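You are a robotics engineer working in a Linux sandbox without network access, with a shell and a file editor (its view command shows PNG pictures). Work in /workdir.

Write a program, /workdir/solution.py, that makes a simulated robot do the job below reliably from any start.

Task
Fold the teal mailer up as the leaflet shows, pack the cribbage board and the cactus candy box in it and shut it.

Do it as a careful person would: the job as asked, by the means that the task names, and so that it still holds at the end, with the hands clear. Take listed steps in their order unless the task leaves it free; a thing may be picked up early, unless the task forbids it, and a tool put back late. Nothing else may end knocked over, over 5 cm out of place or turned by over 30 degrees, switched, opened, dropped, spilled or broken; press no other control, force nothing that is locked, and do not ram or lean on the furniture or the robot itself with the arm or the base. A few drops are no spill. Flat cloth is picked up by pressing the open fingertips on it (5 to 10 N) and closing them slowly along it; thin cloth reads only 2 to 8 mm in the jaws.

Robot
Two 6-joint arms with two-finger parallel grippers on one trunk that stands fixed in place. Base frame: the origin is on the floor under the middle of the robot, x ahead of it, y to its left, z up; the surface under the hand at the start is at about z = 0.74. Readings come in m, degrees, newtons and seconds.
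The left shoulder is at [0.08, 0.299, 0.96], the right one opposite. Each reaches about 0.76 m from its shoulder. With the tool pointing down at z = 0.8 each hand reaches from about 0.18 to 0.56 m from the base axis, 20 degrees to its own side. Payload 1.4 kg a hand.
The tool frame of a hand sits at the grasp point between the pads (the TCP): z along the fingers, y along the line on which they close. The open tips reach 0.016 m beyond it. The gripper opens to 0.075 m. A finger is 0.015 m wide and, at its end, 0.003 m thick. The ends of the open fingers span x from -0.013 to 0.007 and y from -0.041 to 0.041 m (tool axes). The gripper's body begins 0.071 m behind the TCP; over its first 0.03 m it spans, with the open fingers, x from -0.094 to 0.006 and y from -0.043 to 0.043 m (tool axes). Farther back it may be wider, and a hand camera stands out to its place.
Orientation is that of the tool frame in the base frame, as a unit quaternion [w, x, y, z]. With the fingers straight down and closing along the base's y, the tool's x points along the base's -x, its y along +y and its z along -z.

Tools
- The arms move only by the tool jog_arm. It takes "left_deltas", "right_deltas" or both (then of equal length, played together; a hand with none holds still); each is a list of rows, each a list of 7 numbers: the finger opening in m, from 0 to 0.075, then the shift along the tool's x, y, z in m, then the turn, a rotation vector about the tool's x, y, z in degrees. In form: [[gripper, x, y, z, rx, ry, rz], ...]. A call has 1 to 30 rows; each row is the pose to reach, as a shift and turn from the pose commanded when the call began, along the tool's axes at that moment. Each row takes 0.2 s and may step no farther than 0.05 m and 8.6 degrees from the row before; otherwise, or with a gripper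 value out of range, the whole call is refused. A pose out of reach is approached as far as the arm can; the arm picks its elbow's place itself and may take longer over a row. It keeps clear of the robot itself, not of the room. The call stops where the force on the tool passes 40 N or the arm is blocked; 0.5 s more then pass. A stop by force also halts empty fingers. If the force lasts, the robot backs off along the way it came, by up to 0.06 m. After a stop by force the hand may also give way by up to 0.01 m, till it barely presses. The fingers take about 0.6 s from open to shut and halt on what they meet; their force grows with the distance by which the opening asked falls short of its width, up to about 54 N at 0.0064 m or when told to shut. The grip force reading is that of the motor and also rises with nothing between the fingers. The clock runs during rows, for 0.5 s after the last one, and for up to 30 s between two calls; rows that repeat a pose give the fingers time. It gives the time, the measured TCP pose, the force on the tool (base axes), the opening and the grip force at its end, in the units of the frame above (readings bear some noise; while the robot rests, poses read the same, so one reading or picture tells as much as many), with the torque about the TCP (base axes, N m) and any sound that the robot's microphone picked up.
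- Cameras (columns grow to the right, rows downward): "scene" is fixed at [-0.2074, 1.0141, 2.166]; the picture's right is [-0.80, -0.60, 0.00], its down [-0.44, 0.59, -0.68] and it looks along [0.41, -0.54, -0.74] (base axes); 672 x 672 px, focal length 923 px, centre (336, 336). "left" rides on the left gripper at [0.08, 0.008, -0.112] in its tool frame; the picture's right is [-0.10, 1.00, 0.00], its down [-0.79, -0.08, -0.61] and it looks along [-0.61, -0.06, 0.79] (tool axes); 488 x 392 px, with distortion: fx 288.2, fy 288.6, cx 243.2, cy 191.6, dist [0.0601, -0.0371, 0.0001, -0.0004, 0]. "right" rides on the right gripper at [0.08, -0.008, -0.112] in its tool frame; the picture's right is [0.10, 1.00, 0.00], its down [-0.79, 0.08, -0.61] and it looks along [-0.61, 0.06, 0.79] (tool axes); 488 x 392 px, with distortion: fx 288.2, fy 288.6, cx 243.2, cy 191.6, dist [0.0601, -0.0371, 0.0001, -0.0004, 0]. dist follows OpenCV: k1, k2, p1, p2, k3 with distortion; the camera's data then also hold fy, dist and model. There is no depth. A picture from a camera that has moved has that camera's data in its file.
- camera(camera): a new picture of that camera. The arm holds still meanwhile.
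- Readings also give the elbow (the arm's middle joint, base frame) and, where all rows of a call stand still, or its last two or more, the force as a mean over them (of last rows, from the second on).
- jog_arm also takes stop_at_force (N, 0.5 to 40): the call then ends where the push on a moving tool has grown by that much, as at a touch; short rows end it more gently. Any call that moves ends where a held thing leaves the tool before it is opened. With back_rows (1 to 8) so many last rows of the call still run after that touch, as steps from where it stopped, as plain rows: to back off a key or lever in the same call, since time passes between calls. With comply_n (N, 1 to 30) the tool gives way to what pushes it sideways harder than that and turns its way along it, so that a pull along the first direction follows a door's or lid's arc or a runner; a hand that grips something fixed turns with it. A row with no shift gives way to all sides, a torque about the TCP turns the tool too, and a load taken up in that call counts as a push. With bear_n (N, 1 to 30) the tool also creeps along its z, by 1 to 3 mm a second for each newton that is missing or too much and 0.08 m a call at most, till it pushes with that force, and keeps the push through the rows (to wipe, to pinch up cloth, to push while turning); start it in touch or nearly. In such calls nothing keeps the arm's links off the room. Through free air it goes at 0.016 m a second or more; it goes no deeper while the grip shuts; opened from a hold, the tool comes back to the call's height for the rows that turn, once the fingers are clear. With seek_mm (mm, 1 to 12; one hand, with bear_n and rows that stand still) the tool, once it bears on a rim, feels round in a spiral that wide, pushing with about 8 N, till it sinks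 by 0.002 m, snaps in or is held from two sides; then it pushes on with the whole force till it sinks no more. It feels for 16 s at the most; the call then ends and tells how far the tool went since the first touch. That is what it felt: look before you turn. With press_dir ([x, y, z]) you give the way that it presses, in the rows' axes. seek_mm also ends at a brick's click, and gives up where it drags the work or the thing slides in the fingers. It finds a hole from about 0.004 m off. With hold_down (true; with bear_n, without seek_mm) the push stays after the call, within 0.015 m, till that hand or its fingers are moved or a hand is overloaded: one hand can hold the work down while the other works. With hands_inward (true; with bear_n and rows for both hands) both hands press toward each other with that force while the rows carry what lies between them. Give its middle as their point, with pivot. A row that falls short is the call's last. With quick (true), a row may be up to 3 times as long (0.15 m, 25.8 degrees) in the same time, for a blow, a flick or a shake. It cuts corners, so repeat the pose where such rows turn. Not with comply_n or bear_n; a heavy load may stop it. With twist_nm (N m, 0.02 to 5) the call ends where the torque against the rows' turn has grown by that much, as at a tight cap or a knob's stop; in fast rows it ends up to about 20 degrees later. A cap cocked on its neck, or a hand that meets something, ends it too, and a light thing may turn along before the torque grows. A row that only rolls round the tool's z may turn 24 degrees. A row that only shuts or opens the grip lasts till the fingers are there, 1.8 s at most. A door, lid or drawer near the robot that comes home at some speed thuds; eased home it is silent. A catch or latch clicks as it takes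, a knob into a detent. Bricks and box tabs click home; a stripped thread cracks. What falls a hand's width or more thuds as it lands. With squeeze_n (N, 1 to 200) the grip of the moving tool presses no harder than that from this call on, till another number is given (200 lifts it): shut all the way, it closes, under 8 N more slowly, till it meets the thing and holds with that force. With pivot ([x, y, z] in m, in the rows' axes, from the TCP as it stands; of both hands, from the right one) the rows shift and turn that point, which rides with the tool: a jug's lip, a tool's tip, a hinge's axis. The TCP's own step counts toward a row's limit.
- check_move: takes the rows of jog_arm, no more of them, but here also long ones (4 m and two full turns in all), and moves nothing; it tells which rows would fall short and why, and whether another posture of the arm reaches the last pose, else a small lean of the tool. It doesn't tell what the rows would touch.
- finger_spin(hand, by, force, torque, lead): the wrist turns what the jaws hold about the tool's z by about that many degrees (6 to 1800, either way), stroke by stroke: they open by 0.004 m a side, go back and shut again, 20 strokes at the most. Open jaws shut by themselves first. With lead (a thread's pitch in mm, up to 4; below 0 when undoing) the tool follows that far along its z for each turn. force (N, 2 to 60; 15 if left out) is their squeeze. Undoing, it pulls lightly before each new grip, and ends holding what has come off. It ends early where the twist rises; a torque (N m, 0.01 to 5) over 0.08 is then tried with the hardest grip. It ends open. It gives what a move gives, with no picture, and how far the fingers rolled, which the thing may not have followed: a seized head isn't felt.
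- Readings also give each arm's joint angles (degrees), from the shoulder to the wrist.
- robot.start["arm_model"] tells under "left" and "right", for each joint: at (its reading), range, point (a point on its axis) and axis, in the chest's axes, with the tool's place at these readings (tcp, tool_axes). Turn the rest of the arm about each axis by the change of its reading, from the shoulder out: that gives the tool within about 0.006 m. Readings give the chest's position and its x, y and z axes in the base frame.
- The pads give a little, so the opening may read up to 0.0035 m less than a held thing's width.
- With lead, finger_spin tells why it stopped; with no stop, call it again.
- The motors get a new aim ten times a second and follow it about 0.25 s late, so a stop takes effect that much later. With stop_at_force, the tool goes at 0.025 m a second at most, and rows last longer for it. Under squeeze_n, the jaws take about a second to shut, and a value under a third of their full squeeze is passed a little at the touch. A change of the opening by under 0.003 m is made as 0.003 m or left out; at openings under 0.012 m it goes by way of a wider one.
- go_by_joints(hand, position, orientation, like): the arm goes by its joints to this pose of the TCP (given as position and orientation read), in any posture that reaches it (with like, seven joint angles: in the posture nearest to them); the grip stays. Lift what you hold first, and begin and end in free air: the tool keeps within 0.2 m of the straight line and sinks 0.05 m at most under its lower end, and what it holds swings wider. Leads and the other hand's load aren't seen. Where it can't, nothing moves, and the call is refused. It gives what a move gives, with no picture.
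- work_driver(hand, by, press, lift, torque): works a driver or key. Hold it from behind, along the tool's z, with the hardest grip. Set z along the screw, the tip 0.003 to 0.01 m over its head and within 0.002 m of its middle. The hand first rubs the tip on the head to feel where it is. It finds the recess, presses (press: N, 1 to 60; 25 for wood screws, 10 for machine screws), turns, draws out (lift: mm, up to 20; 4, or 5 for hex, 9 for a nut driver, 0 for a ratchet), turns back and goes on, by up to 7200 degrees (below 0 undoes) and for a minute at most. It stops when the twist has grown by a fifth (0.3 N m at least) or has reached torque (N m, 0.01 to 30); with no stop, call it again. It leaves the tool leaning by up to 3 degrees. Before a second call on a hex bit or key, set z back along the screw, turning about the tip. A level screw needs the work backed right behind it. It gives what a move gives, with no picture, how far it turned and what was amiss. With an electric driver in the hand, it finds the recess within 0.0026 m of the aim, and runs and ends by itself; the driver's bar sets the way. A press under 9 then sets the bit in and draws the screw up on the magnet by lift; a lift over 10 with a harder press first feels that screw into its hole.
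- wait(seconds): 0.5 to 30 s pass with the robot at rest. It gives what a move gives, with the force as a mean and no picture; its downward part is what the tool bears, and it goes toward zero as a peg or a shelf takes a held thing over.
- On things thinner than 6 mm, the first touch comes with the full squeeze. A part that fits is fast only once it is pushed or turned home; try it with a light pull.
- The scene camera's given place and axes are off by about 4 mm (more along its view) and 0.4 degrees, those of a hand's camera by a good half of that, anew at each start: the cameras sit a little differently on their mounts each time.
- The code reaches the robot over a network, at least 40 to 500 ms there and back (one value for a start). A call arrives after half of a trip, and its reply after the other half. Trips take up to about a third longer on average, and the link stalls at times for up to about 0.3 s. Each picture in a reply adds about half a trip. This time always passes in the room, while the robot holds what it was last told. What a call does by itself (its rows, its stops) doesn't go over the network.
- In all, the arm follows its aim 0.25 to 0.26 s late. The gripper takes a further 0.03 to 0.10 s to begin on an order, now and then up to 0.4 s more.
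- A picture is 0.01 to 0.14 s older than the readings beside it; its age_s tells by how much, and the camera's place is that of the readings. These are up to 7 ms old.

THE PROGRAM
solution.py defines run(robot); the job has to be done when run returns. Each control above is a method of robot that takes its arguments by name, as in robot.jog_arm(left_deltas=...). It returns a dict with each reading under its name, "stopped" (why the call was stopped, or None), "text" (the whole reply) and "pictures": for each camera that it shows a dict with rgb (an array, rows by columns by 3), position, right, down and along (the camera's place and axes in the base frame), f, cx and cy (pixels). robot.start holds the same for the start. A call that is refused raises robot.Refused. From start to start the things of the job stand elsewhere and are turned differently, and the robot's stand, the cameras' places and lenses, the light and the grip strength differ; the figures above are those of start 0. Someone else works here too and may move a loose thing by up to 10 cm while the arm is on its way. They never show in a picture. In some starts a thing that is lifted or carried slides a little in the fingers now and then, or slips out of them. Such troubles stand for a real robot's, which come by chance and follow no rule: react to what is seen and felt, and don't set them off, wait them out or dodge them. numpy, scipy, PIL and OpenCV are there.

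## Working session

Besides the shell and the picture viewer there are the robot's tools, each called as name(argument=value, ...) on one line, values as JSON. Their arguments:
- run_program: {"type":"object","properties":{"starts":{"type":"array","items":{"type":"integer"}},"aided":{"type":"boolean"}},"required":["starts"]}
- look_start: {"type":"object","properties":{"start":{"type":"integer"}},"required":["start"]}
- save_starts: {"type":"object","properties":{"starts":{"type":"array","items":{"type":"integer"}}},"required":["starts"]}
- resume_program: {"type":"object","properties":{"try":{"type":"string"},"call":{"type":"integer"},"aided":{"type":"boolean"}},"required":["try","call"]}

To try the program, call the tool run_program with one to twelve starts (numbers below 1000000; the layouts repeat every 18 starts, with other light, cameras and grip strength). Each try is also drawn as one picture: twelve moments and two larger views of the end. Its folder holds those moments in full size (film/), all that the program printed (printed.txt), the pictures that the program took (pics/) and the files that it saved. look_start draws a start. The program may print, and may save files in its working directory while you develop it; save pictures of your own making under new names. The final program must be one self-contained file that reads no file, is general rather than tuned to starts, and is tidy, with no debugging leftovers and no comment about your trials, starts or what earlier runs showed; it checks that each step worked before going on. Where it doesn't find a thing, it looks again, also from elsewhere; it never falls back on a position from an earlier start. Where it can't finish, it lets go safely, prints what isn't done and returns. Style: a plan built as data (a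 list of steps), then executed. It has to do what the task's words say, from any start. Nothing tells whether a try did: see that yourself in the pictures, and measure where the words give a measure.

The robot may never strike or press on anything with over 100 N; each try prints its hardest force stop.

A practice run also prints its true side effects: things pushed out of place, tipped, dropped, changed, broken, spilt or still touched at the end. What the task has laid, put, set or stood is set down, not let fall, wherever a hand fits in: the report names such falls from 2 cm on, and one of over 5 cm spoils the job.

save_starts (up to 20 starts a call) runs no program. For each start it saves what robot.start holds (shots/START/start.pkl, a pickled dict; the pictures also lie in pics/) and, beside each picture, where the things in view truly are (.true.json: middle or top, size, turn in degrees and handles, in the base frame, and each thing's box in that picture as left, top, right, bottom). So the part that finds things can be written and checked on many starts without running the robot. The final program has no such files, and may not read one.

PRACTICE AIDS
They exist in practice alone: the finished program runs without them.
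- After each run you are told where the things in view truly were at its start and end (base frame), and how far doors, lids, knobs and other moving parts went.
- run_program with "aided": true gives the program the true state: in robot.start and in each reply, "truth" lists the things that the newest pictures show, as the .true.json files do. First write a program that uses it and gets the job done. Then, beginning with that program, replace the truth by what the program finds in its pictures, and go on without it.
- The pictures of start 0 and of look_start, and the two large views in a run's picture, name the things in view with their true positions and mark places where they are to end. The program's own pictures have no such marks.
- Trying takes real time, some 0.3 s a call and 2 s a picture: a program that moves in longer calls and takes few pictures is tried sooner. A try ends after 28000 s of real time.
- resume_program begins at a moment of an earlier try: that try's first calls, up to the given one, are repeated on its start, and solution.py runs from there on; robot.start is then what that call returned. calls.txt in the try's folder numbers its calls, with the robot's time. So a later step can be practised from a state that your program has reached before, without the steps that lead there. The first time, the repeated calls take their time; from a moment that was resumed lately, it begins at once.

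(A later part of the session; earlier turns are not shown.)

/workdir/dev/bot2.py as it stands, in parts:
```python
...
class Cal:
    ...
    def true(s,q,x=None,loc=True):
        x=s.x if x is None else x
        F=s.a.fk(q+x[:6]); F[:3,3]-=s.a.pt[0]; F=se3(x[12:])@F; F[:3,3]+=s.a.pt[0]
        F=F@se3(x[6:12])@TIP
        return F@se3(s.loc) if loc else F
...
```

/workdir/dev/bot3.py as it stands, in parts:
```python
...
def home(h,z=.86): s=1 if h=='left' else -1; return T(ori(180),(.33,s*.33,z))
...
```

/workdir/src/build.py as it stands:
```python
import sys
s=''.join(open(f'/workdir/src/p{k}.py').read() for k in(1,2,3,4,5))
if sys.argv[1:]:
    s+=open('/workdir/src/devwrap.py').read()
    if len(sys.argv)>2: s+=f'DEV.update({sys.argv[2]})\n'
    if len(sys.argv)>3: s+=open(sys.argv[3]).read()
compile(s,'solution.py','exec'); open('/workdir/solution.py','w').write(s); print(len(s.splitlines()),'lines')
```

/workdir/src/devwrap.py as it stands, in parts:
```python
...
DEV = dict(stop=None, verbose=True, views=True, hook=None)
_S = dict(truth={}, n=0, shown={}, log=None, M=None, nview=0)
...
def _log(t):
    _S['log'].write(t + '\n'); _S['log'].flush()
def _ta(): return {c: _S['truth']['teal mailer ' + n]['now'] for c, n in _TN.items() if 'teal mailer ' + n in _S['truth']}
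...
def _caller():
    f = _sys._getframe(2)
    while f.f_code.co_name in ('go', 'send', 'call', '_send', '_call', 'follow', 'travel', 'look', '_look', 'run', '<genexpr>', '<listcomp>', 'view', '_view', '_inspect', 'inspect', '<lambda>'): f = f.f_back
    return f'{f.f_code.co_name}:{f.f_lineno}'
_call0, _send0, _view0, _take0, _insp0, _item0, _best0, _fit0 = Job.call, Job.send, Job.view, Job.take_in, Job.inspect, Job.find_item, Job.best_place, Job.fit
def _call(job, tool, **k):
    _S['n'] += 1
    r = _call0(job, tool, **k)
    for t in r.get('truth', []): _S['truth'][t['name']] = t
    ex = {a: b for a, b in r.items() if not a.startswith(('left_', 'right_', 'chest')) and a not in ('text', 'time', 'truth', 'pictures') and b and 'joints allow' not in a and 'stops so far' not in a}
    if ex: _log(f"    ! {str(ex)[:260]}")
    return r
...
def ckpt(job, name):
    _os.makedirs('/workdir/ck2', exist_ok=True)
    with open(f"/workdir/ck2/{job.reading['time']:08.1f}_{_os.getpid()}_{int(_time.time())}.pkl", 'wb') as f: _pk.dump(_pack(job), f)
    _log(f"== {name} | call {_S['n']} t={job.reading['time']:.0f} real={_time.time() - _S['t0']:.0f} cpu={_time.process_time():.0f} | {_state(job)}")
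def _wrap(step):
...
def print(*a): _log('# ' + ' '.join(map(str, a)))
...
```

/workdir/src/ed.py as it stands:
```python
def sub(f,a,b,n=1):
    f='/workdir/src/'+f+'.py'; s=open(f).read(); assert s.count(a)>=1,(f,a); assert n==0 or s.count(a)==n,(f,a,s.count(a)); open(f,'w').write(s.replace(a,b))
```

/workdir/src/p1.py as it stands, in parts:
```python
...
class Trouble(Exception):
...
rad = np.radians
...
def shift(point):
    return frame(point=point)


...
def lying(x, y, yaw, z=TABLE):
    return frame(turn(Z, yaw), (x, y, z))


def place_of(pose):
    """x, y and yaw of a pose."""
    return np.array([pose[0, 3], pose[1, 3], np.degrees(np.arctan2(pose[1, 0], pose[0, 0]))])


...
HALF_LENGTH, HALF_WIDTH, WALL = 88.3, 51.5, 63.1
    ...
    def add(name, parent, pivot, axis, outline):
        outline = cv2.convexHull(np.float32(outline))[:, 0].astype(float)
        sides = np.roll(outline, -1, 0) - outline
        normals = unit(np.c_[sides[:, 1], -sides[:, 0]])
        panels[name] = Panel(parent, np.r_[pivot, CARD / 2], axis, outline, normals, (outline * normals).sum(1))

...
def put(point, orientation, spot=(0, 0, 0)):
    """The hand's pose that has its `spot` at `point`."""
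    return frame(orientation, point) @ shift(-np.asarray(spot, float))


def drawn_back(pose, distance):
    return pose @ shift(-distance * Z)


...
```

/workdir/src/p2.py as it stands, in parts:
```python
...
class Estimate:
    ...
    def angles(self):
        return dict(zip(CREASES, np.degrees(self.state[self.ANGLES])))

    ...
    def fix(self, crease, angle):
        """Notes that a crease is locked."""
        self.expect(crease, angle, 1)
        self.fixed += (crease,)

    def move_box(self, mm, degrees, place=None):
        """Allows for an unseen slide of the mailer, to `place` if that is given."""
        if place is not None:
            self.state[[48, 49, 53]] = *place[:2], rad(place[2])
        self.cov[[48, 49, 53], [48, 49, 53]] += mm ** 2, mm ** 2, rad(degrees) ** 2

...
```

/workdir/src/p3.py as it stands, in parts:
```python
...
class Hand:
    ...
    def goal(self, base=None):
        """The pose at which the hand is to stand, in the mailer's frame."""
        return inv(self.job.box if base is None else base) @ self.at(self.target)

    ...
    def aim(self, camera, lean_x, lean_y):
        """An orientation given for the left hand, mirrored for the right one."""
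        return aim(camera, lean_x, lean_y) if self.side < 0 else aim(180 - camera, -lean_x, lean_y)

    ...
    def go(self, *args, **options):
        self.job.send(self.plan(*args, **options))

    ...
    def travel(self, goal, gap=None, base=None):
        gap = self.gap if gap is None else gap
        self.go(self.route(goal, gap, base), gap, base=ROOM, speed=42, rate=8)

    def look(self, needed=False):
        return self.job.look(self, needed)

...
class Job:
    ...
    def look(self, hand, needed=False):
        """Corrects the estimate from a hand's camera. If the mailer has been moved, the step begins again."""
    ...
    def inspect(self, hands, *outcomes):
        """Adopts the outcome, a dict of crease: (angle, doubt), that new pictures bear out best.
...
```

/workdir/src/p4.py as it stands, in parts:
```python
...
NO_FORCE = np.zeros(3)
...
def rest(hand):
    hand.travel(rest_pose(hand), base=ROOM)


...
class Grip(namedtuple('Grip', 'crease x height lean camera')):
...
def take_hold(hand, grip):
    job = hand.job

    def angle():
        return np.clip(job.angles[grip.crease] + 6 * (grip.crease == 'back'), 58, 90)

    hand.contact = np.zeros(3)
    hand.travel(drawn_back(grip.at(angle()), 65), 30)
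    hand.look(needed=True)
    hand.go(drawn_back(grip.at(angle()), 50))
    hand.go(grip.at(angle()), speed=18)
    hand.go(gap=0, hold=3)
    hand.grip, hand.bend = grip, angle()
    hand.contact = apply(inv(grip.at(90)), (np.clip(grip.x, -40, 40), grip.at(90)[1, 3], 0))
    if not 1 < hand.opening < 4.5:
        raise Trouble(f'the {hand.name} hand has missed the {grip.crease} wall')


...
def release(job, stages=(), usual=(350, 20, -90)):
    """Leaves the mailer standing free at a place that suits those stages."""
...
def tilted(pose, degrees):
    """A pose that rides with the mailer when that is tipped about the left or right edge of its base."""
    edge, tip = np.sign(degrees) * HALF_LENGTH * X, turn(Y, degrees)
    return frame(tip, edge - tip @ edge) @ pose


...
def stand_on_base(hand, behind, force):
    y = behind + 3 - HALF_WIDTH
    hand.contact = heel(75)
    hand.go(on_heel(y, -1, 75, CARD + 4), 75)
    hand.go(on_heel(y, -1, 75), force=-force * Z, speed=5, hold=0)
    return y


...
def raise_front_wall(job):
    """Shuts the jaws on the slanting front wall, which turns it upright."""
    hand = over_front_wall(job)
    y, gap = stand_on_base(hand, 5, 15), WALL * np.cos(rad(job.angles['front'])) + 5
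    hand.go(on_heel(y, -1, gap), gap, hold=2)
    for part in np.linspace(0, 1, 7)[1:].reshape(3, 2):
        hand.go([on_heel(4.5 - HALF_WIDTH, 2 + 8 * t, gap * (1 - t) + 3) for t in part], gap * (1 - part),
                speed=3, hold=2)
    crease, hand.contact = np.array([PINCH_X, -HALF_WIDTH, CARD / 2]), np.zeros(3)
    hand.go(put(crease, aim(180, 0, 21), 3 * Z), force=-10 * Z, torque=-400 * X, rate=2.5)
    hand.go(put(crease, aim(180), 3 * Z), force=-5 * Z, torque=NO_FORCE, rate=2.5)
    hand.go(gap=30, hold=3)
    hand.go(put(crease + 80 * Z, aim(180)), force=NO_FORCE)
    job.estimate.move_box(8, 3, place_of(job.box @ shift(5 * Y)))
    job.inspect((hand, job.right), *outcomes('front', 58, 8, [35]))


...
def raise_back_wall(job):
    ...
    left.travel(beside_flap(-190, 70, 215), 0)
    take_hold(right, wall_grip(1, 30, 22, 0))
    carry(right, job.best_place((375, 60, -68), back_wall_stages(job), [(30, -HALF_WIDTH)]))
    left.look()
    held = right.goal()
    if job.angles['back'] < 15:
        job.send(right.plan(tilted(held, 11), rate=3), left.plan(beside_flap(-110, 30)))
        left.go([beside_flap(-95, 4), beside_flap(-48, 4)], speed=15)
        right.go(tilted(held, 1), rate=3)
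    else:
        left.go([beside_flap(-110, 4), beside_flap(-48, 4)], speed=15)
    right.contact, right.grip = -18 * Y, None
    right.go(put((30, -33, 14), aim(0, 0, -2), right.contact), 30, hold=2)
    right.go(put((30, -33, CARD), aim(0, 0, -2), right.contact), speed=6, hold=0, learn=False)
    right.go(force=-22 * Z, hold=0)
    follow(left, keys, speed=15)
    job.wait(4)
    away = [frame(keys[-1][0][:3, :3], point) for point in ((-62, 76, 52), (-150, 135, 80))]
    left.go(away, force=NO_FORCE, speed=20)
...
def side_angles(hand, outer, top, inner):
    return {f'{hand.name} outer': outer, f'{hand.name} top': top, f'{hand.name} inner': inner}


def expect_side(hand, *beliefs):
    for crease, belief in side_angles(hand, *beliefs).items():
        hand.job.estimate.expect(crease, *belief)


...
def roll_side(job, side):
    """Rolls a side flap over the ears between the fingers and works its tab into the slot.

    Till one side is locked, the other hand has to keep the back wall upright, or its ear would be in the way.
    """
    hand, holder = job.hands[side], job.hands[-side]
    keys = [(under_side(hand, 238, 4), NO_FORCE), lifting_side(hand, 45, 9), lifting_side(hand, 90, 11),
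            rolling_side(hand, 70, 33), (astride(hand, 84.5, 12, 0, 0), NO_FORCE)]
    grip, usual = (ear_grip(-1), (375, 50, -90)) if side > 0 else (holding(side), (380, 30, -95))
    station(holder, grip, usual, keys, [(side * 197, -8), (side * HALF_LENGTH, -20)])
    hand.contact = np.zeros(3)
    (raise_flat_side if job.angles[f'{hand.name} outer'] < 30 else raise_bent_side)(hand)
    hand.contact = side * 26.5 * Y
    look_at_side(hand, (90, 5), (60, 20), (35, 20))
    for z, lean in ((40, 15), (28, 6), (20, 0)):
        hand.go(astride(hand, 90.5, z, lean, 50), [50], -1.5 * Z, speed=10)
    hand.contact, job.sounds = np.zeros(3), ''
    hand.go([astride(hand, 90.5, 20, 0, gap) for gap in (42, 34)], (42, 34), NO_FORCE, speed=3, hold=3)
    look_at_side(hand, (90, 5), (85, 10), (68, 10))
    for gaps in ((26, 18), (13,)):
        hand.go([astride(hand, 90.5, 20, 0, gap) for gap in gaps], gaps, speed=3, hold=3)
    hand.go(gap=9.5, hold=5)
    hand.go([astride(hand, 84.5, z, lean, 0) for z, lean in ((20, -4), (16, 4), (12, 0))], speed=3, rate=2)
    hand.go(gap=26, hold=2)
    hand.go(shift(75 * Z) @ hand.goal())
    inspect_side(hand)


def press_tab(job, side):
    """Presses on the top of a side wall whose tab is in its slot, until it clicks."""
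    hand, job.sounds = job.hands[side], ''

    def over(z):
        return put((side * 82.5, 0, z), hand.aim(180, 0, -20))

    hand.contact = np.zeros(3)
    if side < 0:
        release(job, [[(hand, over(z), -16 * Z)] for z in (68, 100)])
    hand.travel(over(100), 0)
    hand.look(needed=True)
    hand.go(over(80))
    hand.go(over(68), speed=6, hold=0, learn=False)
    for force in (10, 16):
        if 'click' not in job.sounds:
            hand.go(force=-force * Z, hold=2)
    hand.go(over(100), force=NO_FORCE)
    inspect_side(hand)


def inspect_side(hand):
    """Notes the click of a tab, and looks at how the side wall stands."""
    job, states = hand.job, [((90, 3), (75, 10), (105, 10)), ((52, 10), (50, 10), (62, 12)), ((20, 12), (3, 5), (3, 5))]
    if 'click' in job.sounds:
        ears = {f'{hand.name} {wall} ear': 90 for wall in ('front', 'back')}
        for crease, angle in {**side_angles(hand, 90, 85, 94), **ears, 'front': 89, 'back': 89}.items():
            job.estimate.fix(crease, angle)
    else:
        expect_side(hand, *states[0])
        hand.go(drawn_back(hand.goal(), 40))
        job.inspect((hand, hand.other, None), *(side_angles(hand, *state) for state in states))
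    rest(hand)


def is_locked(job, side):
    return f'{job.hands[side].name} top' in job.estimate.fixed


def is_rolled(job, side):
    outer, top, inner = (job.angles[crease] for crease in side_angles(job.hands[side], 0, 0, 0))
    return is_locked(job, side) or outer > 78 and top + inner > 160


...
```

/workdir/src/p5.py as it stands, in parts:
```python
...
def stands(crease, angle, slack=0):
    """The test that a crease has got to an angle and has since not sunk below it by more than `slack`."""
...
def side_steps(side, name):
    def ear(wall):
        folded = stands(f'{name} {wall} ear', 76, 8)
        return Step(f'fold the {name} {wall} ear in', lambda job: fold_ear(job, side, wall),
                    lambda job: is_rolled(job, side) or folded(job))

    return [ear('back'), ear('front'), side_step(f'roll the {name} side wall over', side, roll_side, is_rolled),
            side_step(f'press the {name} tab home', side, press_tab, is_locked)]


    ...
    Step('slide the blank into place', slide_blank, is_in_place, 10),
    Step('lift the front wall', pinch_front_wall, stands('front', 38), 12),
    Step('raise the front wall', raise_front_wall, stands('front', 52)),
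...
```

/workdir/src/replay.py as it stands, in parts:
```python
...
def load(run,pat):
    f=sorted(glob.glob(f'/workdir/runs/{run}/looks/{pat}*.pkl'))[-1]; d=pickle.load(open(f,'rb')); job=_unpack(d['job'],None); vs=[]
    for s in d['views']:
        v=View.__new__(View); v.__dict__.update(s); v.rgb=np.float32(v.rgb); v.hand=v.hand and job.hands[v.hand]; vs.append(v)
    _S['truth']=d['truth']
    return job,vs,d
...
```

```bash
cd /workdir && cat > /tmp/e2.py <<'EOF'
exec(open('src/ed.py').read())
sub('p4', "y, gap = stand_on_base(hand, 5, 15), WALL * np.cos(rad(job.angles['front'])) + 5", "y, gap = stand_on_base(hand, 7, 15), WALL * np.cos(rad(job.angles['front'])) + 7")
sub('p5', "stands('front', 38), 12", "stands('front', 40), 12")
sub('p4', '''        right.go(tilted(held, 1), rate=3)
''', '''        right.go(tilted(held, 1), rate=3)
        job.estimate.move_box(4, 2, place_of(job.box @ lying(5, 0, -1, 0)))
''')
sub('p4', '''    hand.travel(over(100), 0)
    hand.look(needed=True)
    hand.go(over(80))
''', '''    hand.travel(over(100), 0)
    job.inspect((hand, None), *side_states(hand))
    if not is_rolled(job, side):
        return rest(hand)
    hand.go(over(80))
''')
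sub('p4', '''    job, states = hand.job, [((90, 3), (75, 10), (105, 10)), ((52, 10), (50, 10), (62, 12)), ((20, 12), (3, 5), (3, 5))]
''', '''    job = hand.job
''')
sub('p4', '''        expect_side(hand, *states[0])
        hand.go(drawn_back(hand.goal(), 40))
        job.inspect((hand, hand.other, None), *(side_angles(hand, *state) for state in states))
''', '''        hand.go(drawn_back(hand.goal(), 40))
        job.inspect((hand, hand.other, None), *side_states(hand))
''')
sub('p4', '''def expect_side(hand, *beliefs):
''', '''def side_states(hand):
    """How a side flap can be after it has been rolled: with its tab in the slot, sprung back, or fallen."""
    return [side_angles(hand, *state) for state in
            (((90, 3), (75, 10), (105, 10)), ((52, 10), (50, 10), (62, 12)), ((20, 12), (3, 5), (3, 5)))]


def expect_side(hand, *beliefs):
''')
sub('devwrap', '''    _S['n'] += 1
    r = _call0(job, tool, **k)
''', '''    _S['n'] += 1; t0 = _time.time()
    r = _call0(job, tool, **k)
    if tool == 'check_move':
        _S['tc'] = _S.get('tc', 0) + _time.time() - t0
        if 'every row is in reach' not in r['text']: _log('    CHECK ' + r['text'][:300])
        if not _S.get('ck1'): _S['ck1'] = 1; _log('    CHECK1 ' + str({a: str(b)[:80] for a, b in r.items()})[:600])
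        return r
''')
sub('devwrap', "cpu={_time.process_time():.0f} |", "cpu={_time.process_time():.0f} chk={_S.get('tc', 0):.0f} |")
sub('devwrap', "('go', 'send', 'call',", "('go', 'play', 'send', 'call',")
EOF
python3 /tmp/e2.py && python3 src/build.py dev "halt=4" && sed -n '/^class Estimate/,$p' src/p2.py | grep -v '^$'
```

```text
2411 lines
class Estimate:
    """Kalman filter on the arms' errors, the mailer's place, its creases and the scene camera's error.
    An arm's error is: joint offsets, a twist at the hand, a twist at the shoulder, and a twist that fades as it moves.
    """
    ARMS = {-1: slice(0, 24), 1: slice(24, 48)}
    BOX, ANGLES, SCENE = slice(48, 54), slice(54, 70), slice(70, 76)
    PLAY = np.r_[1, 1, 1, rad([.2] * 3)]
    def __init__(self):
        arm = np.r_[rad([1.5, 2, 2, 3, 3, 3]), 3, 3, 3, rad([.4, .4, 1]), 12, 12, 12, rad([.3, .7, .3]), self.PLAY]
        self.state = np.zeros(76)
        self.state[50] = TABLE
        self.fixed = ()
        self.cov = np.diag(np.r_[arm, arm, 5, 5, 2, rad([.1, .1, 1] + [.2] * 16), 3, 3, 6, rad([.3] * 3)] ** 2)
    def copy(self):
        other = Estimate()
        other.state, other.cov, other.fixed = self.state.copy(), self.cov.copy(), self.fixed
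        return other
    @property
    def box(self):
        values = self.state[self.BOX]
        return frame(rot(values[5] * Z) @ rot([*values[3:5], 0]), values[:3])
    @property
    def angles(self):
        return dict(zip(CREASES, np.degrees(self.state[self.ANGLES])))
    def doubt(self, crease):
        index = self.ANGLES.start + CREASES.index(crease)
        return np.degrees(np.sqrt(self.cov[index, index]))
    def expect(self, crease, angle, doubt):
        index = self.ANGLES.start + CREASES.index(crease)
        self.cov[index], self.cov[:, index] = 0, 0
        self.state[index], self.cov[index, index] = rad(angle), rad(doubt) ** 2
    def fix(self, crease, angle):
        """Notes that a crease is locked."""
        self.expect(crease, angle, 1)
        self.fixed += (crease,)
    def move_box(self, mm, degrees, place=None):
        """Allows for an unseen slide of the mailer, to `place` if that is given."""
        if place is not None:
            self.state[[48, 49, 53]] = *place[:2], rad(place[2])
        self.cov[[48, 49, 53], [48, 49, 53]] += mm ** 2, mm ** 2, rad(degrees) ** 2
    def shaken(self):
        """A copy that allows for the small slides and bends which any touch may bring."""
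        other, up = self.copy(), [crease for crease, angle in self.angles.items() if angle > 20]
        other.move_box(3, 1.5)
        doubts = [.2 if crease in self.fixed else 6 if crease in up else 3 * any(rides_on(crease, wall) for wall in up)
                  for crease in CREASES]
        other.cov[self.ANGLES, self.ANGLES] += np.diag(rad(doubts) ** 2)
        return other
    def move_arm(self, side, travel):
        kept = .98 * np.exp(-travel / rad(60))
        part = slice(self.ARMS[side].start + 18, self.ARMS[side].stop)
        self.state[part] *= kept
        self.cov[part] *= kept
        self.cov[:, part] *= kept
        self.cov[part, part] += np.diag(self.PLAY ** 2 * (1 - kept ** 2))
    def fingertips(self, hand, q):
        error = self.state[self.ARMS[hand.side]]
        shoulder = shift(hand.arm.points[0])
        return (shoulder @ twist(error[12:18]) @ inv(shoulder) @ hand.arm.forward(q + error[:6])
                @ twist(error[6:12] + error[18:]))
    def camera(self, view):
        if view.hand is None:
            return view.mount @ twist(self.state[self.SCENE])
        return self.fingertips(view.hand, view.joints) @ view.mount
    def camera_jacobian(self, view):
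        jacobian, back = np.zeros((6, len(self.state))), inv(self.camera(view))
        part = self.SCENE if view.hand is None else self.ARMS[view.hand.side]
        for index in range(part.start, part.stop):
            self.state[index] += 1e-5
            step = back @ self.camera(view)
            self.state[index] -= 1e-5
            jacobian[:, index] = np.r_[step[:3, 3], step[2, 1], step[0, 2], step[1, 0]] / 1e-5
        return jacobian
    def outline(self, view):
        """Where teal should end in a picture: pixels, their outward normals, and how those move with the state."""
        camera, box, angles = self.camera(view), self.box, self.angles
        eye, owner, crease = camera[:3, 3], OUTLINE[:, 0].astype(int), OUTLINE[:, 5] > 0
        frames = np.array([box @ panel_frame(angles, name) for name in PANELS])
        axes, origins = frames[owner, :3, :3], frames[owner, :3, 3]
        facing = np.sign(((eye - origins) * axes[..., 2]).sum(1) - CARD / 2)
        points = np.einsum('kij,kj->ki', axes, np.c_[OUTLINE[:, 1:3], CARD / 2 * (1 + facing * ~crease)]) + origins
        outward = np.einsum('kij,kj->ki', axes[..., :2], OUTLINE[:, 3:5])
        across = unit(np.cross(np.cross(axes[..., 2], outward), points - eye))
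        across *= np.sign((across * outward).sum(1, keepdims=True))
        points += across * CARD / 2 * crease[:, None]
        local, side = apply(inv(camera), points), across @ camera[:3, :3]
        pixels, normals = view.pixels(local), unit(side[:, :2])
        gradient = across * view.focal[0] / np.maximum(local[:, 2:] * norm(side[:, :2], axis=1, keepdims=True), 1)
        rays = points + 3 * across / norm(gradient, axis=1, keepdims=True) - eye
        behind = np.full(len(points), np.inf)
        for k, panel in enumerate(PANELS.values()):
            start, ways = apply(inv(frames[k]), eye), rays @ frames[k, :3, :3]
            for face in (0, CARD):
                t = (face - start[2]) / (ways[:, 2] + 1e-9)
                hits = (t > 0) & (owner != k) & (outside(panel, start + t[:, None] * ways) < 0)
                behind[hits] = np.minimum(behind, (t - 1) * norm(rays, axis=1))[hits]
        cut_shows = (-CARD * facing * (gradient * axes[..., 2]).sum(1) > 1.5) & ~crease
        usable = np.isinf(behind) | cut_shows & (behind > 4)
        usable &= (local[:, 2] > 30) & (abs((unit(points - eye) * axes[..., 2]).sum(1)) > .15)
        usable &= ((pixels > 6) & (pixels < view.size - 7)).all(1)
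        usable[usable] = ~view.hidden[tuple(np.round(pixels[usable]).astype(int).T[::-1])]
        points, gradient = points[usable], gradient[usable]
        wrench = np.c_[gradient @ camera[:3, :3], np.cross(points - eye, gradient) @ camera[:3, :3]]
        jacobian = -wrench @ self.camera_jacobian(view)
        jacobian[:, self.BOX] = np.c_[gradient, np.cross(points - box[:3, 3], gradient) @ box[:3, :3]]
        for k, name in enumerate(CREASES):
            pivot, axis = apply(frames[k + 1], PANELS[name].pivot), frames[k + 1, :3, :3] @ PANELS[name].axis
            jacobian[:, self.ANGLES.start + k] = RIDES[owner[usable], k] * (np.cross(points - pivot, gradient) @ axis)
        return pixels[usable], normals[usable], jacobian
    def fitted(self, view, random):
        """The estimate after a picture, with the numbers of outline points that were found and that were due."""
        new, info, root = self.copy(), np.linalg.inv(self.cov), np.linalg.cholesky(self.cov)
        for cap in (50, 25, 10, 4, 2.5, 2):
            pixels, normals, jacobian = new.outline(view)
            if len(pixels) < 10:
                return self, 0, len(pixels)
            spread = norm(jacobian @ root, axis=1)
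            if cap > 10 and 6 * spread.max() < cap:
                continue
            offsets = teal_edges(view, pixels, normals, np.clip(3.5 * spread, 2, cap))
            if (offsets.min(1) < 500).sum() < 10:
                return self, 0, len(pixels)
            home, step, tolerance = self.state - new.state, np.zeros(len(info)), max(cap / 15, .8)
            if cap >= 10:
                step = home + root @ consensus(jacobian @ root, offsets - (jacobian @ home)[:, None], tolerance, random)
            for slack in (2, 1.4, 1):
                nearest = abs(offsets - (jacobian @ step)[:, None]).argmin(1)
                chosen = offsets[np.arange(len(offsets)), nearest]
                misses = chosen - jacobian @ step
                weights = (abs(misses) < 20) / (1 + (misses / slack / tolerance) ** 2) ** 2 / max(1, tolerance) ** 2
                normal = info + jacobian.T @ (jacobian * weights[:, None])
                step = np.linalg.solve(normal, jacobian.T @ (weights * chosen) + info @ home)
            new.state += step
        cov = np.linalg.inv(normal)
        new.cov = (cov + cov.T) / 2
        return new, int((abs(misses) < 1.2).sum()), len(pixels)
```

resume_program(try="106_start1", call=419, aided=true)

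```text
start 1: the program ran to its end; ended at 946 s after 129 calls; force stops 0; side effects: none; picture: runs/108_start1/film.png
truly, at the start (base frame, m): teal mailer middle [0.398, -0.004, 0.741], turned -119.0 degrees; cribbage board middle [0.611, 0.167, 0.748], turned 176.0 degrees; teal mailer inside top [0.401, -0.006, 0.743], turned -119.0 degrees; cactus candy box middle [0.41, -0.441, 0.749], turned 29.0 degrees; teal mailer right inner wall middle [0.306, -0.169, 0.741], turned to -0.0 degrees (shut 90.0, open 0.0); teal mailer right wall top middle [0.323, -0.14, 0.741], turned to -0.0 degrees (shut 90.0, open 0.0); teal mailer right outer wall middle [0.34, -0.109, 0.741], turned to -0.0 degrees (shut 90.0, open 0.0); teal mailer right front ear middle [0.274, -0.059, 0.741], turned to -0.0 degrees (shut 90.0, open 0.0); teal mailer right back ear middle [0.417, -0.138, 0.741], turned to 0.0 degrees (shut 90.0, open 0.0); teal mailer right lid wing middle [0.493, -0.171, 0.741], turned to 0.0 degrees (shut 90.0, open 0.0); teal mailer front wall middle [0.325, 0.036, 0.741], turned to 0.0 degrees (shut 90.0, open 0.0); teal mailer back wall middle [0.471, -0.045, 0.741], turned to -0.0 degrees (shut 90.0, open 0.0); teal mailer left front ear middle [0.378, 0.129, 0.741], turned to -0.0 degrees (shut 90.0, open 0.0); teal mailer lid middle [0.542, -0.084, 0.741], turned to -0.0 degrees (shut 90.0, open 0.0); teal mailer left inner wall middle [0.489, 0.161, 0.741], turned to -0.0 degrees (shut 90.0, open 0.0); teal mailer left wall top middle [0.473, 0.131, 0.741], turned to -0.0 degrees (shut 90.0, open 0.0)
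truly, at the end (base frame, m): teal mailer left wall top middle [0.367, 0.132, 0.805], turned to 81.7 degrees (shut 90.0, open 0.0); teal mailer left outer wall middle [0.367, 0.135, 0.773], turned to 89.6 degrees (shut 90.0, open 0.0); teal mailer left inner wall middle [0.367, 0.128, 0.775], turned to 97.6 degrees (shut 90.0, open 0.0); teal mailer left lid wing middle [0.368, 0.124, 0.779], turned to 89.1 degrees (shut 90.0, open 0.0); teal mailer lid middle [0.365, 0.047, 0.802], turned to 91.4 degrees (shut 90.0, open 0.0); teal mailer front wall middle [0.313, 0.048, 0.773], turned to 89.2 degrees (shut 90.0, open 0.0); teal mailer right wall top middle [0.362, -0.038, 0.805], turned to 80.1 degrees (shut 90.0, open 0.0); teal mailer right outer wall middle [0.362, -0.041, 0.773], turned to 89.6 degrees (shut 90.0, open 0.0); teal mailer back wall middle [0.415, 0.046, 0.773], turned to 91.2 degrees (shut 90.0, open 0.0); mailer leaflet middle [0.694, -0.424, 0.873], turned -83.0 degrees
truly, parts that move: teal mailer right inner wall turns from 90 (shut) to 0 (open) degrees: -0 at the start, -0.1 to 111 on the way, 98.9 at the end; teal mailer right wall top turns from 90 (shut) to 0 (open) degrees: -0 at the start, -0 to 89.4 on the way, 80.1 at the end; teal mailer right outer wall turns from 90 (shut) to 0 (open) degrees: -0 at the start, -0.1 to 90.4 on the way, 89.6 at the end; teal mailer right front ear turns from 90 (shut) to 0 (open) degrees: -0 at the start, -3.7 to 152.4 on the way, 89.5 at the end; teal mailer right back ear turns from 90 (shut) to 0 (open) degrees: 0 at the start, -6.6 to 148.8 on the way, 89.5 at the end; teal mailer right lid wing turns from 90 (shut) to 0 (open) degrees: 0 at the start, 0 to 152.7 on the way, 90.4 at the end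; teal mailer front wall turns from 90 (shut) to 0 (open) degrees: 0 at the start, 0 to 137.5 on the way, 89.2 at the end; teal mailer back wall turns from 90 (shut) to 0 (open) degrees: -0 at the start, -0.1 to 139.1 on the way, 91.2 at the end
DONE
box[361 52 -92] err[-4 5 0] fr=88 ba=92 li=96(91) fl=83(88) lfe=90 lbe=90 lo=90 lt=84 li=94(98) lw=82(89) rfe=90 rbe=90 ro=90 rt=84(80) ri=94(99) rw=90
```

```bash
cd /workdir && grep -E "^==|CHECK|place" runs/108_start1/log.txt | cut -c1-330 | head -20; tail -3 runs/108_start1/calls.txt; grep -c check runs/108_start1/calls.txt
```

```text
== fold the lid's right wing in | call 419 t=772 real=0 cpu=1 chk=0 | box[334 72 -116] err[-5 5 0] fr=89 ba=89 lfe=90 lbe=90 lo=91 lt=84(81) li=94(98) lw=89 rfe=90 rbe=90 ro=90 rt=84(80) ri=94(99)
    place [350 20 -90] usual (350, 20, -90) strain 0.00
    CHECK1 {'stopped': 'None', 'text': 'every row is in reach', 'every row is in reach': '', 'truth': "[{'name': 'teal mailer', 'centre': [0.339, 0.067, 0.742], 'size': [0.176, 0.103,", 'pictures': '{}'}
    place [334 -81 -68] usual (335, -85, -64) strain 0.00
== bend the tuck flap | call 468 t=832 real=82 cpu=8 chk=11 | box[336 -77 -68] err[-4 4 -0] fr=89 ba=89 li=-2 lfe=90 lbe=90 lo=90 lt=84 li=94(98) lw=89 rfe=90 rbe=90 ro=90 rt=84(80) ri=94(99) rw=90
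    place [372 50 -92] usual (372, 50, -92) strain 0.00
== shut the lid | call 508 t=893 real=136 cpu=15 chk=14 | box[377 48 -93] err[-1 6 0] fr=89 ba=90 li=12(9) fl=59(63) lfe=90 lbe=90 lo=90 lt=84 li=94(98) lw=82(89) rfe=90 rbe=90 ro=90 rt=84(80) ri=94(99) rw=90
== END | call 548 t=946 real=177 cpu=22 chk=19 | box[361 52 -92] err[-4 5 0] fr=88 ba=92 li=96(91) fl=83(88) lfe=90 lbe=90 lo=90 lt=84 li=94(98) lw=82(89) rfe=90 rbe=90 ro=90 rt=84(80) ri=94(99) rw=90
546 945.2 s jog_arm
547 945.3 s check_move
548 946.3 s jog_arm
53
```

```bash
cd /workdir && for s in 0 1 2 3; do echo "--- $s"; grep -B1 -A3 "'heard'" runs/106_start$s/log.txt | grep -v "^==\|held thing\|^#\|^--" | sed -E 's/:[0-9]+ / /' | cut -c1-130; grep "^==" runs/106_start$s/log.txt | tail -1 | grep -oE "(lt|li|rt|ri)=[0-9()]+" | tr '\n' ' '; echo; done; grep -o '"teal mailer right wall top"[^}]*}' shots/0/pics/*scene*.true.json | head -2; python3 - <<'EOF'
import json,glob
f=glob.glob('/workdir/shots/0/**/*scene*.true.json',recursive=True)[0]
d=json.load(open(f))
d=d if isinstance(d,list) else d.get('things',d)
for t in d:
    if any(k in t['name'] for k in('right wall top','right inner','inside','tuck')) or t['name']=='teal mailer': print(t)
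EOF
```

```text
--- 0
  285 press_tab |r[83 -0 69] e[1 -0 1] F[-0 -0 1] 
    ! {'heard': 'click'}
  286 press_tab |r[82 -3 66] e[-0 -3 -2] F[-0 -1 11] fr=88 rt=88 ri=92
  287 press_tab |r[82 1 100] e[-1 1 -0] F[-1 -1 -1] 
  288 rest |r[368 -41 189] e[-1 0 -2] F[-1 1 -0] 
    ! {'heard': 'click'}
  362 roll_side |l[-85 -5 13] e[-1 -2 1] F[-1 -2 4] g8.6/46 lt=81 li=99
  363 roll_side |l[-86 -4 14] e[-2 -1 2] F[0 -1 -0] g25.6/0 
  364 roll_side |l[-85 -5 85] e[-0 -2 -2] F[-0 0 -1] g25.6/0 
li=91 lt=84 li=94(98) rt=83(86) ri=94 
--- 1
  273 press_tab |r[82 0 69] e[-1 0 1] F[-1 -0 1] 
    ! {'heard': 'click'}
  274 press_tab |r[82 -1 66] e[-1 -1 -1] F[-1 -1 11] rt=80 ri=99
  275 press_tab |r[81 2 101] e[-2 2 1] F[-0 0 0] 
  276 rest |r[362 -75 191] e[-1 -1 -0] F[-0 1 1] fr=88
  349 roll_side |l[-82 -2 16] e[2 1 4] F[-2 -1 4] g9.5/2 lt=81 li=99
  350 roll_side |l[-83 -4 13] e[2 -1 1] F[-1 -1 0] g26.6/0 
  351 roll_side |l[-86 -5 83] e[-1 -3 -4] F[-0 -0 -1] g26.6/0 
lt=84 li=94(98) rt=83(80) ri=94(99) 
--- 2
  317 press_tab |r[82 1 70] e[-1 1 2] F[-1 -0 2] ri=102
    ! {'heard': 'click'}
  318 press_tab |r[81 -0 67] e[-2 -0 -1] F[-1 0 10] rt=87 ri=92
  319 press_tab |r[80 4 100] e[-3 4 -0] F[-0 1 -1] 
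  320 rest |r[360 -83 192] e[-0 -1 1] F[-0 0 -1] fr=88
  388 roll_side |l[-82 -4 21] e[2 -1 1] F[0 -0 -0] g10.0/6 
  391 roll_side |l[-81 -2 15] e[3 1 3] F[-1 -2 3] g9.5/3 lt=81 li=99
  392 roll_side |l[-81 -2 15] e[3 1 3] F[1 -0 -0] g26.5/0 
li=93 lt=84 li=94(98) rt=83(86) ri=94 
--- 3
  311 press_tab |r[82 0 70] e[-0 0 2] F[0 0 1] 
    ! {'heard': 'click'}
  312 press_tab |r[82 -1 68] e[-0 -1 -0] F[-1 -0 12] rt=81 ri=99
  313 press_tab |r[83 -1 101] e[0 -1 1] F[1 1 -1] rt=86 ri=93
  314 rest |r[371 -38 190] e[-1 -0 0] F[-0 0 1] fr=88
    ! {'heard': 'click'}
  384 roll_side |l[-85 -3 15] e[-1 0 3] F[-2 -2 3] g9.2/2 lt=82 li=98
  385 roll_side |l[-84 -3 12] e[1 0 -0] F[-1 -2 -0] g26.4/0 
  386 roll_side |l[-84 -3 87] e[-0 0 -0] F[-0 -0 -1] g26.4/0 
lt=83 li=94(97) rt=84 ri=94 
{'name': 'teal mailer', 'centre': [0.438, 0.17, 0.741], 'size': [0.176, 0.103, 0.003], 'yaw': -80.0, 'tilt': 0, 'foot_top_z': [0.74, 0.743], 'box': [286, 389, 376, 469]}
{'name': 'teal mailer inside', 'top': [0.442, 0.17, 0.743], 'size': [0.132, 0.076], 'yaw': -80.0}
```

```bash
cd /workdir && cat > src/h_tab.py <<'EOF'
def _hook(job):
    hand, side = job.right, 1
    def rep(tag):
        t = _ta(); _log(f"   >> {tag} outer {t['right outer']:.1f} top {t['right top']:.1f} inner {t['right inner']:.1f} fr {t['front']:.1f} ba {t['back']:.1f} ears {t['right front ear']:.1f} {t['right back ear']:.1f}")
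    hand.contact = np.zeros(3)
    for x, lean in ((79, 0), (75, 0), (78, 15), (82, -12)):
        def over(z): return put((side * x, 0, z), hand.aim(180, lean, -20))
        hand.travel(over(100), 0); hand.look(); rep(f'x{x} lean{lean} before')
        hand.go(over(80)); hand.go(over(68), speed=6, hold=0, learn=False); rep('touch')
        for force in (6, 12, 18):
            hand.go(force=-force * Z, hold=2); rep(f'{force} N')
        hand.go(over(100), force=NO_FORCE); rep('after')
DEV['hook'] = _hook
EOF
python3 src/build.py dev "halt=4" src/h_tab.py
```

```text
2424 lines
```

resume_program(try="106_start1", call=276, aided=true)

```text
start 1: the program ran to its end; ended at 560 s after 60 calls; force stops 0; side effects: prize box left back ear is still touched; picture: runs/109_start1/film.png
truly, at the start (base frame, m): teal mailer middle [0.398, -0.004, 0.741], turned -119.0 degrees; cribbage board middle [0.611, 0.167, 0.748], turned 176.0 degrees; teal mailer inside top [0.401, -0.006, 0.743], turned -119.0 degrees; cactus candy box middle [0.41, -0.441, 0.749], turned 29.0 degrees; teal mailer right inner wall middle [0.306, -0.169, 0.741], turned to -0.0 degrees (shut 90.0, open 0.0); teal mailer right wall top middle [0.323, -0.14, 0.741], turned to -0.0 degrees (shut 90.0, open 0.0); teal mailer right outer wall middle [0.34, -0.109, 0.741], turned to -0.0 degrees (shut 90.0, open 0.0); teal mailer right front ear middle [0.274, -0.059, 0.741], turned to -0.0 degrees (shut 90.0, open 0.0); teal mailer right back ear middle [0.417, -0.138, 0.741], turned to 0.0 degrees (shut 90.0, open 0.0); teal mailer right lid wing middle [0.493, -0.171, 0.741], turned to 0.0 degrees (shut 90.0, open 0.0); teal mailer front wall middle [0.325, 0.036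, 0.741], turned to 0.0 degrees (shut 90.0, open 0.0); teal mailer back wall middle [0.471, -0.045, 0.741], turned to -0.0 degrees (shut 90.0, open 0.0); teal mailer left front ear middle [0.378, 0.129, 0.741], turned to -0.0 degrees (shut 90.0, open 0.0); teal mailer lid middle [0.542, -0.084, 0.741], turned to -0.0 degrees (shut 90.0, open 0.0); teal mailer left inner wall middle [0.489, 0.161, 0.741], turned to -0.0 degrees (shut 90.0, open 0.0); teal mailer left wall top middle [0.473, 0.131, 0.741], turned to -0.0 degrees (shut 90.0, open 0.0)
truly, at the end (base frame, m): teal mailer middle [0.37, 0.048, 0.742], turned -93.0 degrees; cribbage board middle [0.353, 0.386, 0.748], turned 179.0 degrees; teal mailer inside top [0.374, 0.048, 0.743], turned -93.0 degrees; cactus candy box middle [0.41, -0.441, 0.749], turned 29.0 degrees; teal mailer left back ear middle [0.426, 0.153, 0.772], turned to 3.5 degrees (shut 90.0, open 0.0); teal mailer right wall top middle [0.366, -0.037, 0.804], turned to 94.9 degrees (shut 90.0, open 0.0); teal mailer right lid wing middle [0.42, -0.054, 0.854], turned to 0.1 degrees (shut 90.0, open 0.0); teal mailer left lid wing middle [0.428, 0.146, 0.854], turned to 1.0 degrees (shut 90.0, open 0.0); teal mailer left outer wall middle [0.375, 0.168, 0.742], turned to 0.6 degrees (shut 90.0, open 0.0); teal mailer right outer wall middle [0.366, -0.04, 0.773], turned to 89.6 degrees (shut 90.0, open 0.0); teal mailer right inner wall middle [0.366, -0.033, 0.773], turned to 84.5 degrees (shut 90.0, open 0.0); teal mailer left wall top middle [0.377, 0.203, 0.742], turned to 1.1 degrees (shut 90.0, open 0.0); teal mailer left inner wall middle [0.378, 0.237, 0.744], turned to 0.9 degrees (shut 90.0, open 0.0); teal mailer left front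 ear middle [0.322, 0.158, 0.772], turned to -0.9 degrees (shut 90.0, open 0.0); teal mailer lid middle [0.424, 0.046, 0.854], turned to -0.2 degrees (shut 90.0, open 0.0); teal mailer back wall middle [0.422, 0.046, 0.773], turned to 88.6 degrees (shut 90.0, open 0.0)
truly, parts that move: teal mailer right inner wall turns from 90 (shut) to 0 (open) degrees: -0 at the start, -0.1 to 111 on the way, 84.5 at the end; teal mailer right wall top turns from 90 (shut) to 0 (open) degrees: -0 at the start, -0 to 95.1 on the way, 94.9 at the end; teal mailer right outer wall turns from 90 (shut) to 0 (open) degrees: -0 at the start, -0.1 to 90.4 on the way, 89.6 at the end; teal mailer right front ear turns from 90 (shut) to 0 (open) degrees: -0 at the start, -3.7 to 152.4 on the way, 89.4 at the end; teal mailer right back ear turns from 90 (shut) to 0 (open) degrees: 0 at the start, -6.6 to 148.8 on the way, 89.4 at the end; teal mailer right lid wing turns from 90 (shut) to 0 (open) degrees: 0 at the start, 0 to 1.1 on the way, 0.1 at the end; teal mailer front wall turns from 90 (shut) to 0 (open) degrees: 0 at the start, 0 to 137.5 on the way, 88.4 at the end; teal mailer back wall turns from 90 (shut) to 0 (open) degrees: -0 at the start, -0.1 to 139.1 on the way, 88.6 at the end
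box[366 54 -92] err[-4 6 1] fr=88 ba=87 lbe=1(4) rfe=90 rbe=90 ro=89 rt=85(95) ri=94(84)
```

```bash
cd /workdir && grep -E ">>|TROUBLE|!|_hook" runs/109_start1/log.txt | sed -E 's/_hook:[0-9]+//' | cut -c1-120 | paste - - | cut -c1-210 | head -40
```

```text
  278  |r[78 -0 101] e[-1 -0 1] F[-1 0 0] M[374 47 -91 0] fr=88 ba=88 rfe=89 rbe=89 ro=90 rt=81 ri=98	   >> x79 lean0 before outer 89.6 top 80.7 inner 98.5 fr 88.2 ba 88.5 ears 89.4 89.4
  281  |r[80 -1 78] e[1 -1 -2] F[2 -1 0] 	  283  |r[78 -0 69] e[-1 -0 1] F[-0 -1 1] 
   >> touch outer 89.6 top 80.7 inner 98.5 fr 88.2 ba 88.5 ears 89.4 89.4	  285  |r[79 -1 67] e[-0 -1 -1] F[-0 -0 5] 
   >> 6 N outer 89.6 top 80.7 inner 98.5 fr 88.2 ba 88.5 ears 89.4 89.4	  287  |r[79 -2 65] e[-0 -2 -3] F[-1 -1 12] rt=88 ri=92
   >> 12 N outer 89.5 top 87.8 inner 91.5 fr 88.3 ba 88.5 ears 89.4 89.4	  289  |r[79 -3 64] e[-0 -3 -4] F[-1 -0 18] rt=92 ri=87
   >> 18 N outer 89.6 top 92.5 inner 86.9 fr 88.4 ba 88.5 ears 89.4 89.4	  291  |r[79 -1 98] e[0 -1 -2] F[-1 0 -1] 
   >> after outer 89.6 top 92.5 inner 86.8 fr 88.4 ba 88.5 ears 89.4 89.4	  293  |r[74 1 103] e[-1 1 3] F[1 -1 0] 
   >> x75 lean0 before outer 89.6 top 92.5 inner 86.8 fr 88.4 ba 88.5 ears 89.4 89.4	  296  |r[76 0 81] e[1 0 1] F[-0 -0 1] 
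  298  |r[75 1 68] e[1 1 -0] F[1 1 1] 	   >> touch outer 89.6 top 92.5 inner 86.8 fr 88.4 ba 88.5 ears 89.4 89.4
  300  |r[75 -1 66] e[0 -1 -2] F[0 0 6] 	   >> 6 N outer 89.6 top 92.5 inner 86.8 fr 88.4 ba 88.5 ears 89.4 89.4
  302  |r[75 -1 64] e[0 -1 -4] F[0 -0 12] 	   >> 12 N outer 89.6 top 94.8 inner 84.6 fr 88.4 ba 88.5 ears 89.4 89.4
  304  |r[76 -2 64] e[1 -2 -4] F[-1 0 19] rt=95 ri=84	   >> 18 N outer 89.6 top 95.1 inner 84.3 fr 88.4 ba 88.5 ears 89.4 89.4
  306  |r[75 -1 97] e[-0 -1 -3] F[-0 -0 -0] M[371 48 -92 0] lbe=3	   >> after outer 89.6 top 94.9 inner 84.4 fr 88.4 ba 88.5 ears 89.4 89.4
  308  |r[79 0 100] e[1 -0 0] F[3 -1 1] 	   >> x78 lean15 before outer 89.6 top 94.9 inner 84.4 fr 88.4 ba 88.5 ears 89.4 89.4
  311  |r[78 0 80] e[-0 0 -0] F[-0 0 1] 	  313  |r[78 0 68] e[-0 0 0] F[-1 0 0] 
   >> touch outer 89.6 top 94.9 inner 84.4 fr 88.4 ba 88.5 ears 89.4 89.4	  315  |r[78 -2 64] e[-0 -2 -4] F[1 -0 6] 
   >> 6 N outer 89.6 top 94.9 inner 84.4 fr 88.4 ba 88.5 ears 89.4 89.4	  317  |r[78 -2 63] e[-0 -2 -5] F[-1 -0 13] 
   >> 12 N outer 89.6 top 94.9 inner 84.4 fr 88.4 ba 88.5 ears 89.4 89.4	  319  |r[77 -3 62] e[-1 -3 -6] F[-0 1 17] 
   >> 18 N outer 89.6 top 95.0 inner 84.3 fr 88.4 ba 88.5 ears 89.4 89.4	  321  |r[77 -0 98] e[-1 -0 -2] F[0 -0 1] 
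   >> after outer 89.6 top 94.9 inner 84.4 fr 88.4 ba 88.5 ears 89.4 89.4	  323  |r[80 0 100] e[-2 0 -0] F[-1 1 0] 
   >> x82 lean-12 before outer 89.6 top 94.9 inner 84.4 fr 88.4 ba 88.5 ears 89.4 89.4	  326  |r[82 -1 81] e[0 -1 1] F[0 0 0] 
  328  |r[84 0 68] e[2 0 -0] F[-0 0 1] 	   >> touch outer 89.6 top 94.9 inner 84.4 fr 88.4 ba 88.5 ears 89.4 89.4
  330  |r[84 -1 66] e[2 -1 -2] F[-0 -2 10] 	   >> 6 N outer 89.6 top 94.9 inner 84.4 fr 88.4 ba 88.5 ears 89.4 89.4
  332  |r[84 -2 65] e[3 -2 -3] F[-2 -1 14] 	   >> 12 N outer 89.6 top 94.9 inner 84.4 fr 88.4 ba 88.5 ears 89.4 89.4
  334  |r[86 -3 64] e[4 -3 -4] F[0 -1 20] 	   >> 18 N outer 89.6 top 94.9 inner 84.4 fr 88.4 ba 88.5 ears 89.4 89.4
  336  |r[84 -0 97] e[2 -0 -3] F[1 -0 -1] 	   >> after outer 89.6 top 94.9 inner 84.5 fr 88.4 ba 88.5 ears 89.4 89.4
```

```bash
cd /workdir && cat > /tmp/e3.py <<'EOF'
exec(open('src/ed.py').read())
s = open('src/p4.py').read()
a, b = s.index("    hand.go(shift(75 * Z) @ hand.goal())\n    inspect_side(hand)"), s.index("def is_locked(job, side):")
sub('p4', s[a:b], '''    hand.go([shift(75 * Z) @ hand.goal(), shift(75 * Z) @ drawn_back(hand.goal(), 40)])
    inspect_side(hand)
    rest(hand)


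def press_tab(job, side):
    """Presses on the top of a side wall whose tab is in its slot, so that the tab clicks and goes right home."""
    hand = job.hands[side]

    def over(z):
        return put((side * 80, 0, z), hand.aim(180, 0, -20))

    hand.contact = np.zeros(3)
    if side < 0:
        release(job, [[(hand, over(z), -14 * Z)] for z in (68, 110)])
    hand.travel(over(105), 0)
    inspect_side(hand)
    if is_rolled(job, side):
        hand.go(over(80))
        hand.go(over(68), speed=6, hold=0, learn=False)
        hand.go(force=-14 * Z, hold=2)
        if not is_locked(job, side) and 'click' not in job.sounds:
            hand.go(force=-20 * Z, hold=2)
        hand.go(over(110), force=NO_FORCE)
        inspect_side(hand)
        if is_locked(job, side):
            job.done.add(('tab', side))
    rest(hand)


def inspect_side(hand):
    """Notes the click of a tab, and looks at how the side wall stands."""
    job = hand.job
    if 'click' in job.sounds:
        job.sounds, ears = '', {f'{hand.name} {wall} ear': 90 for wall in ('front', 'back')}
        for crease, angle in {**side_angles(hand, 90, 88, 91), **ears, 'front': 89, 'back': 89}.items():
            job.estimate.fix(crease, angle)
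    if is_locked(job, hand.side):
        hand.look()
    else:
        job.inspect((hand, hand.other, None), *side_states(hand))


''')
sub('p5', "side, press_tab, is_locked)]", "side, press_tab, is_pressed)]")
sub('p4', '''def is_rolled(job, side):''', '''def is_pressed(job, side):
    return ('tab', side) in job.done


def is_rolled(job, side):''')
EOF
python3 /tmp/e3.py && python3 src/build.py dev "halt=4"
```

```text
2418 lines
```

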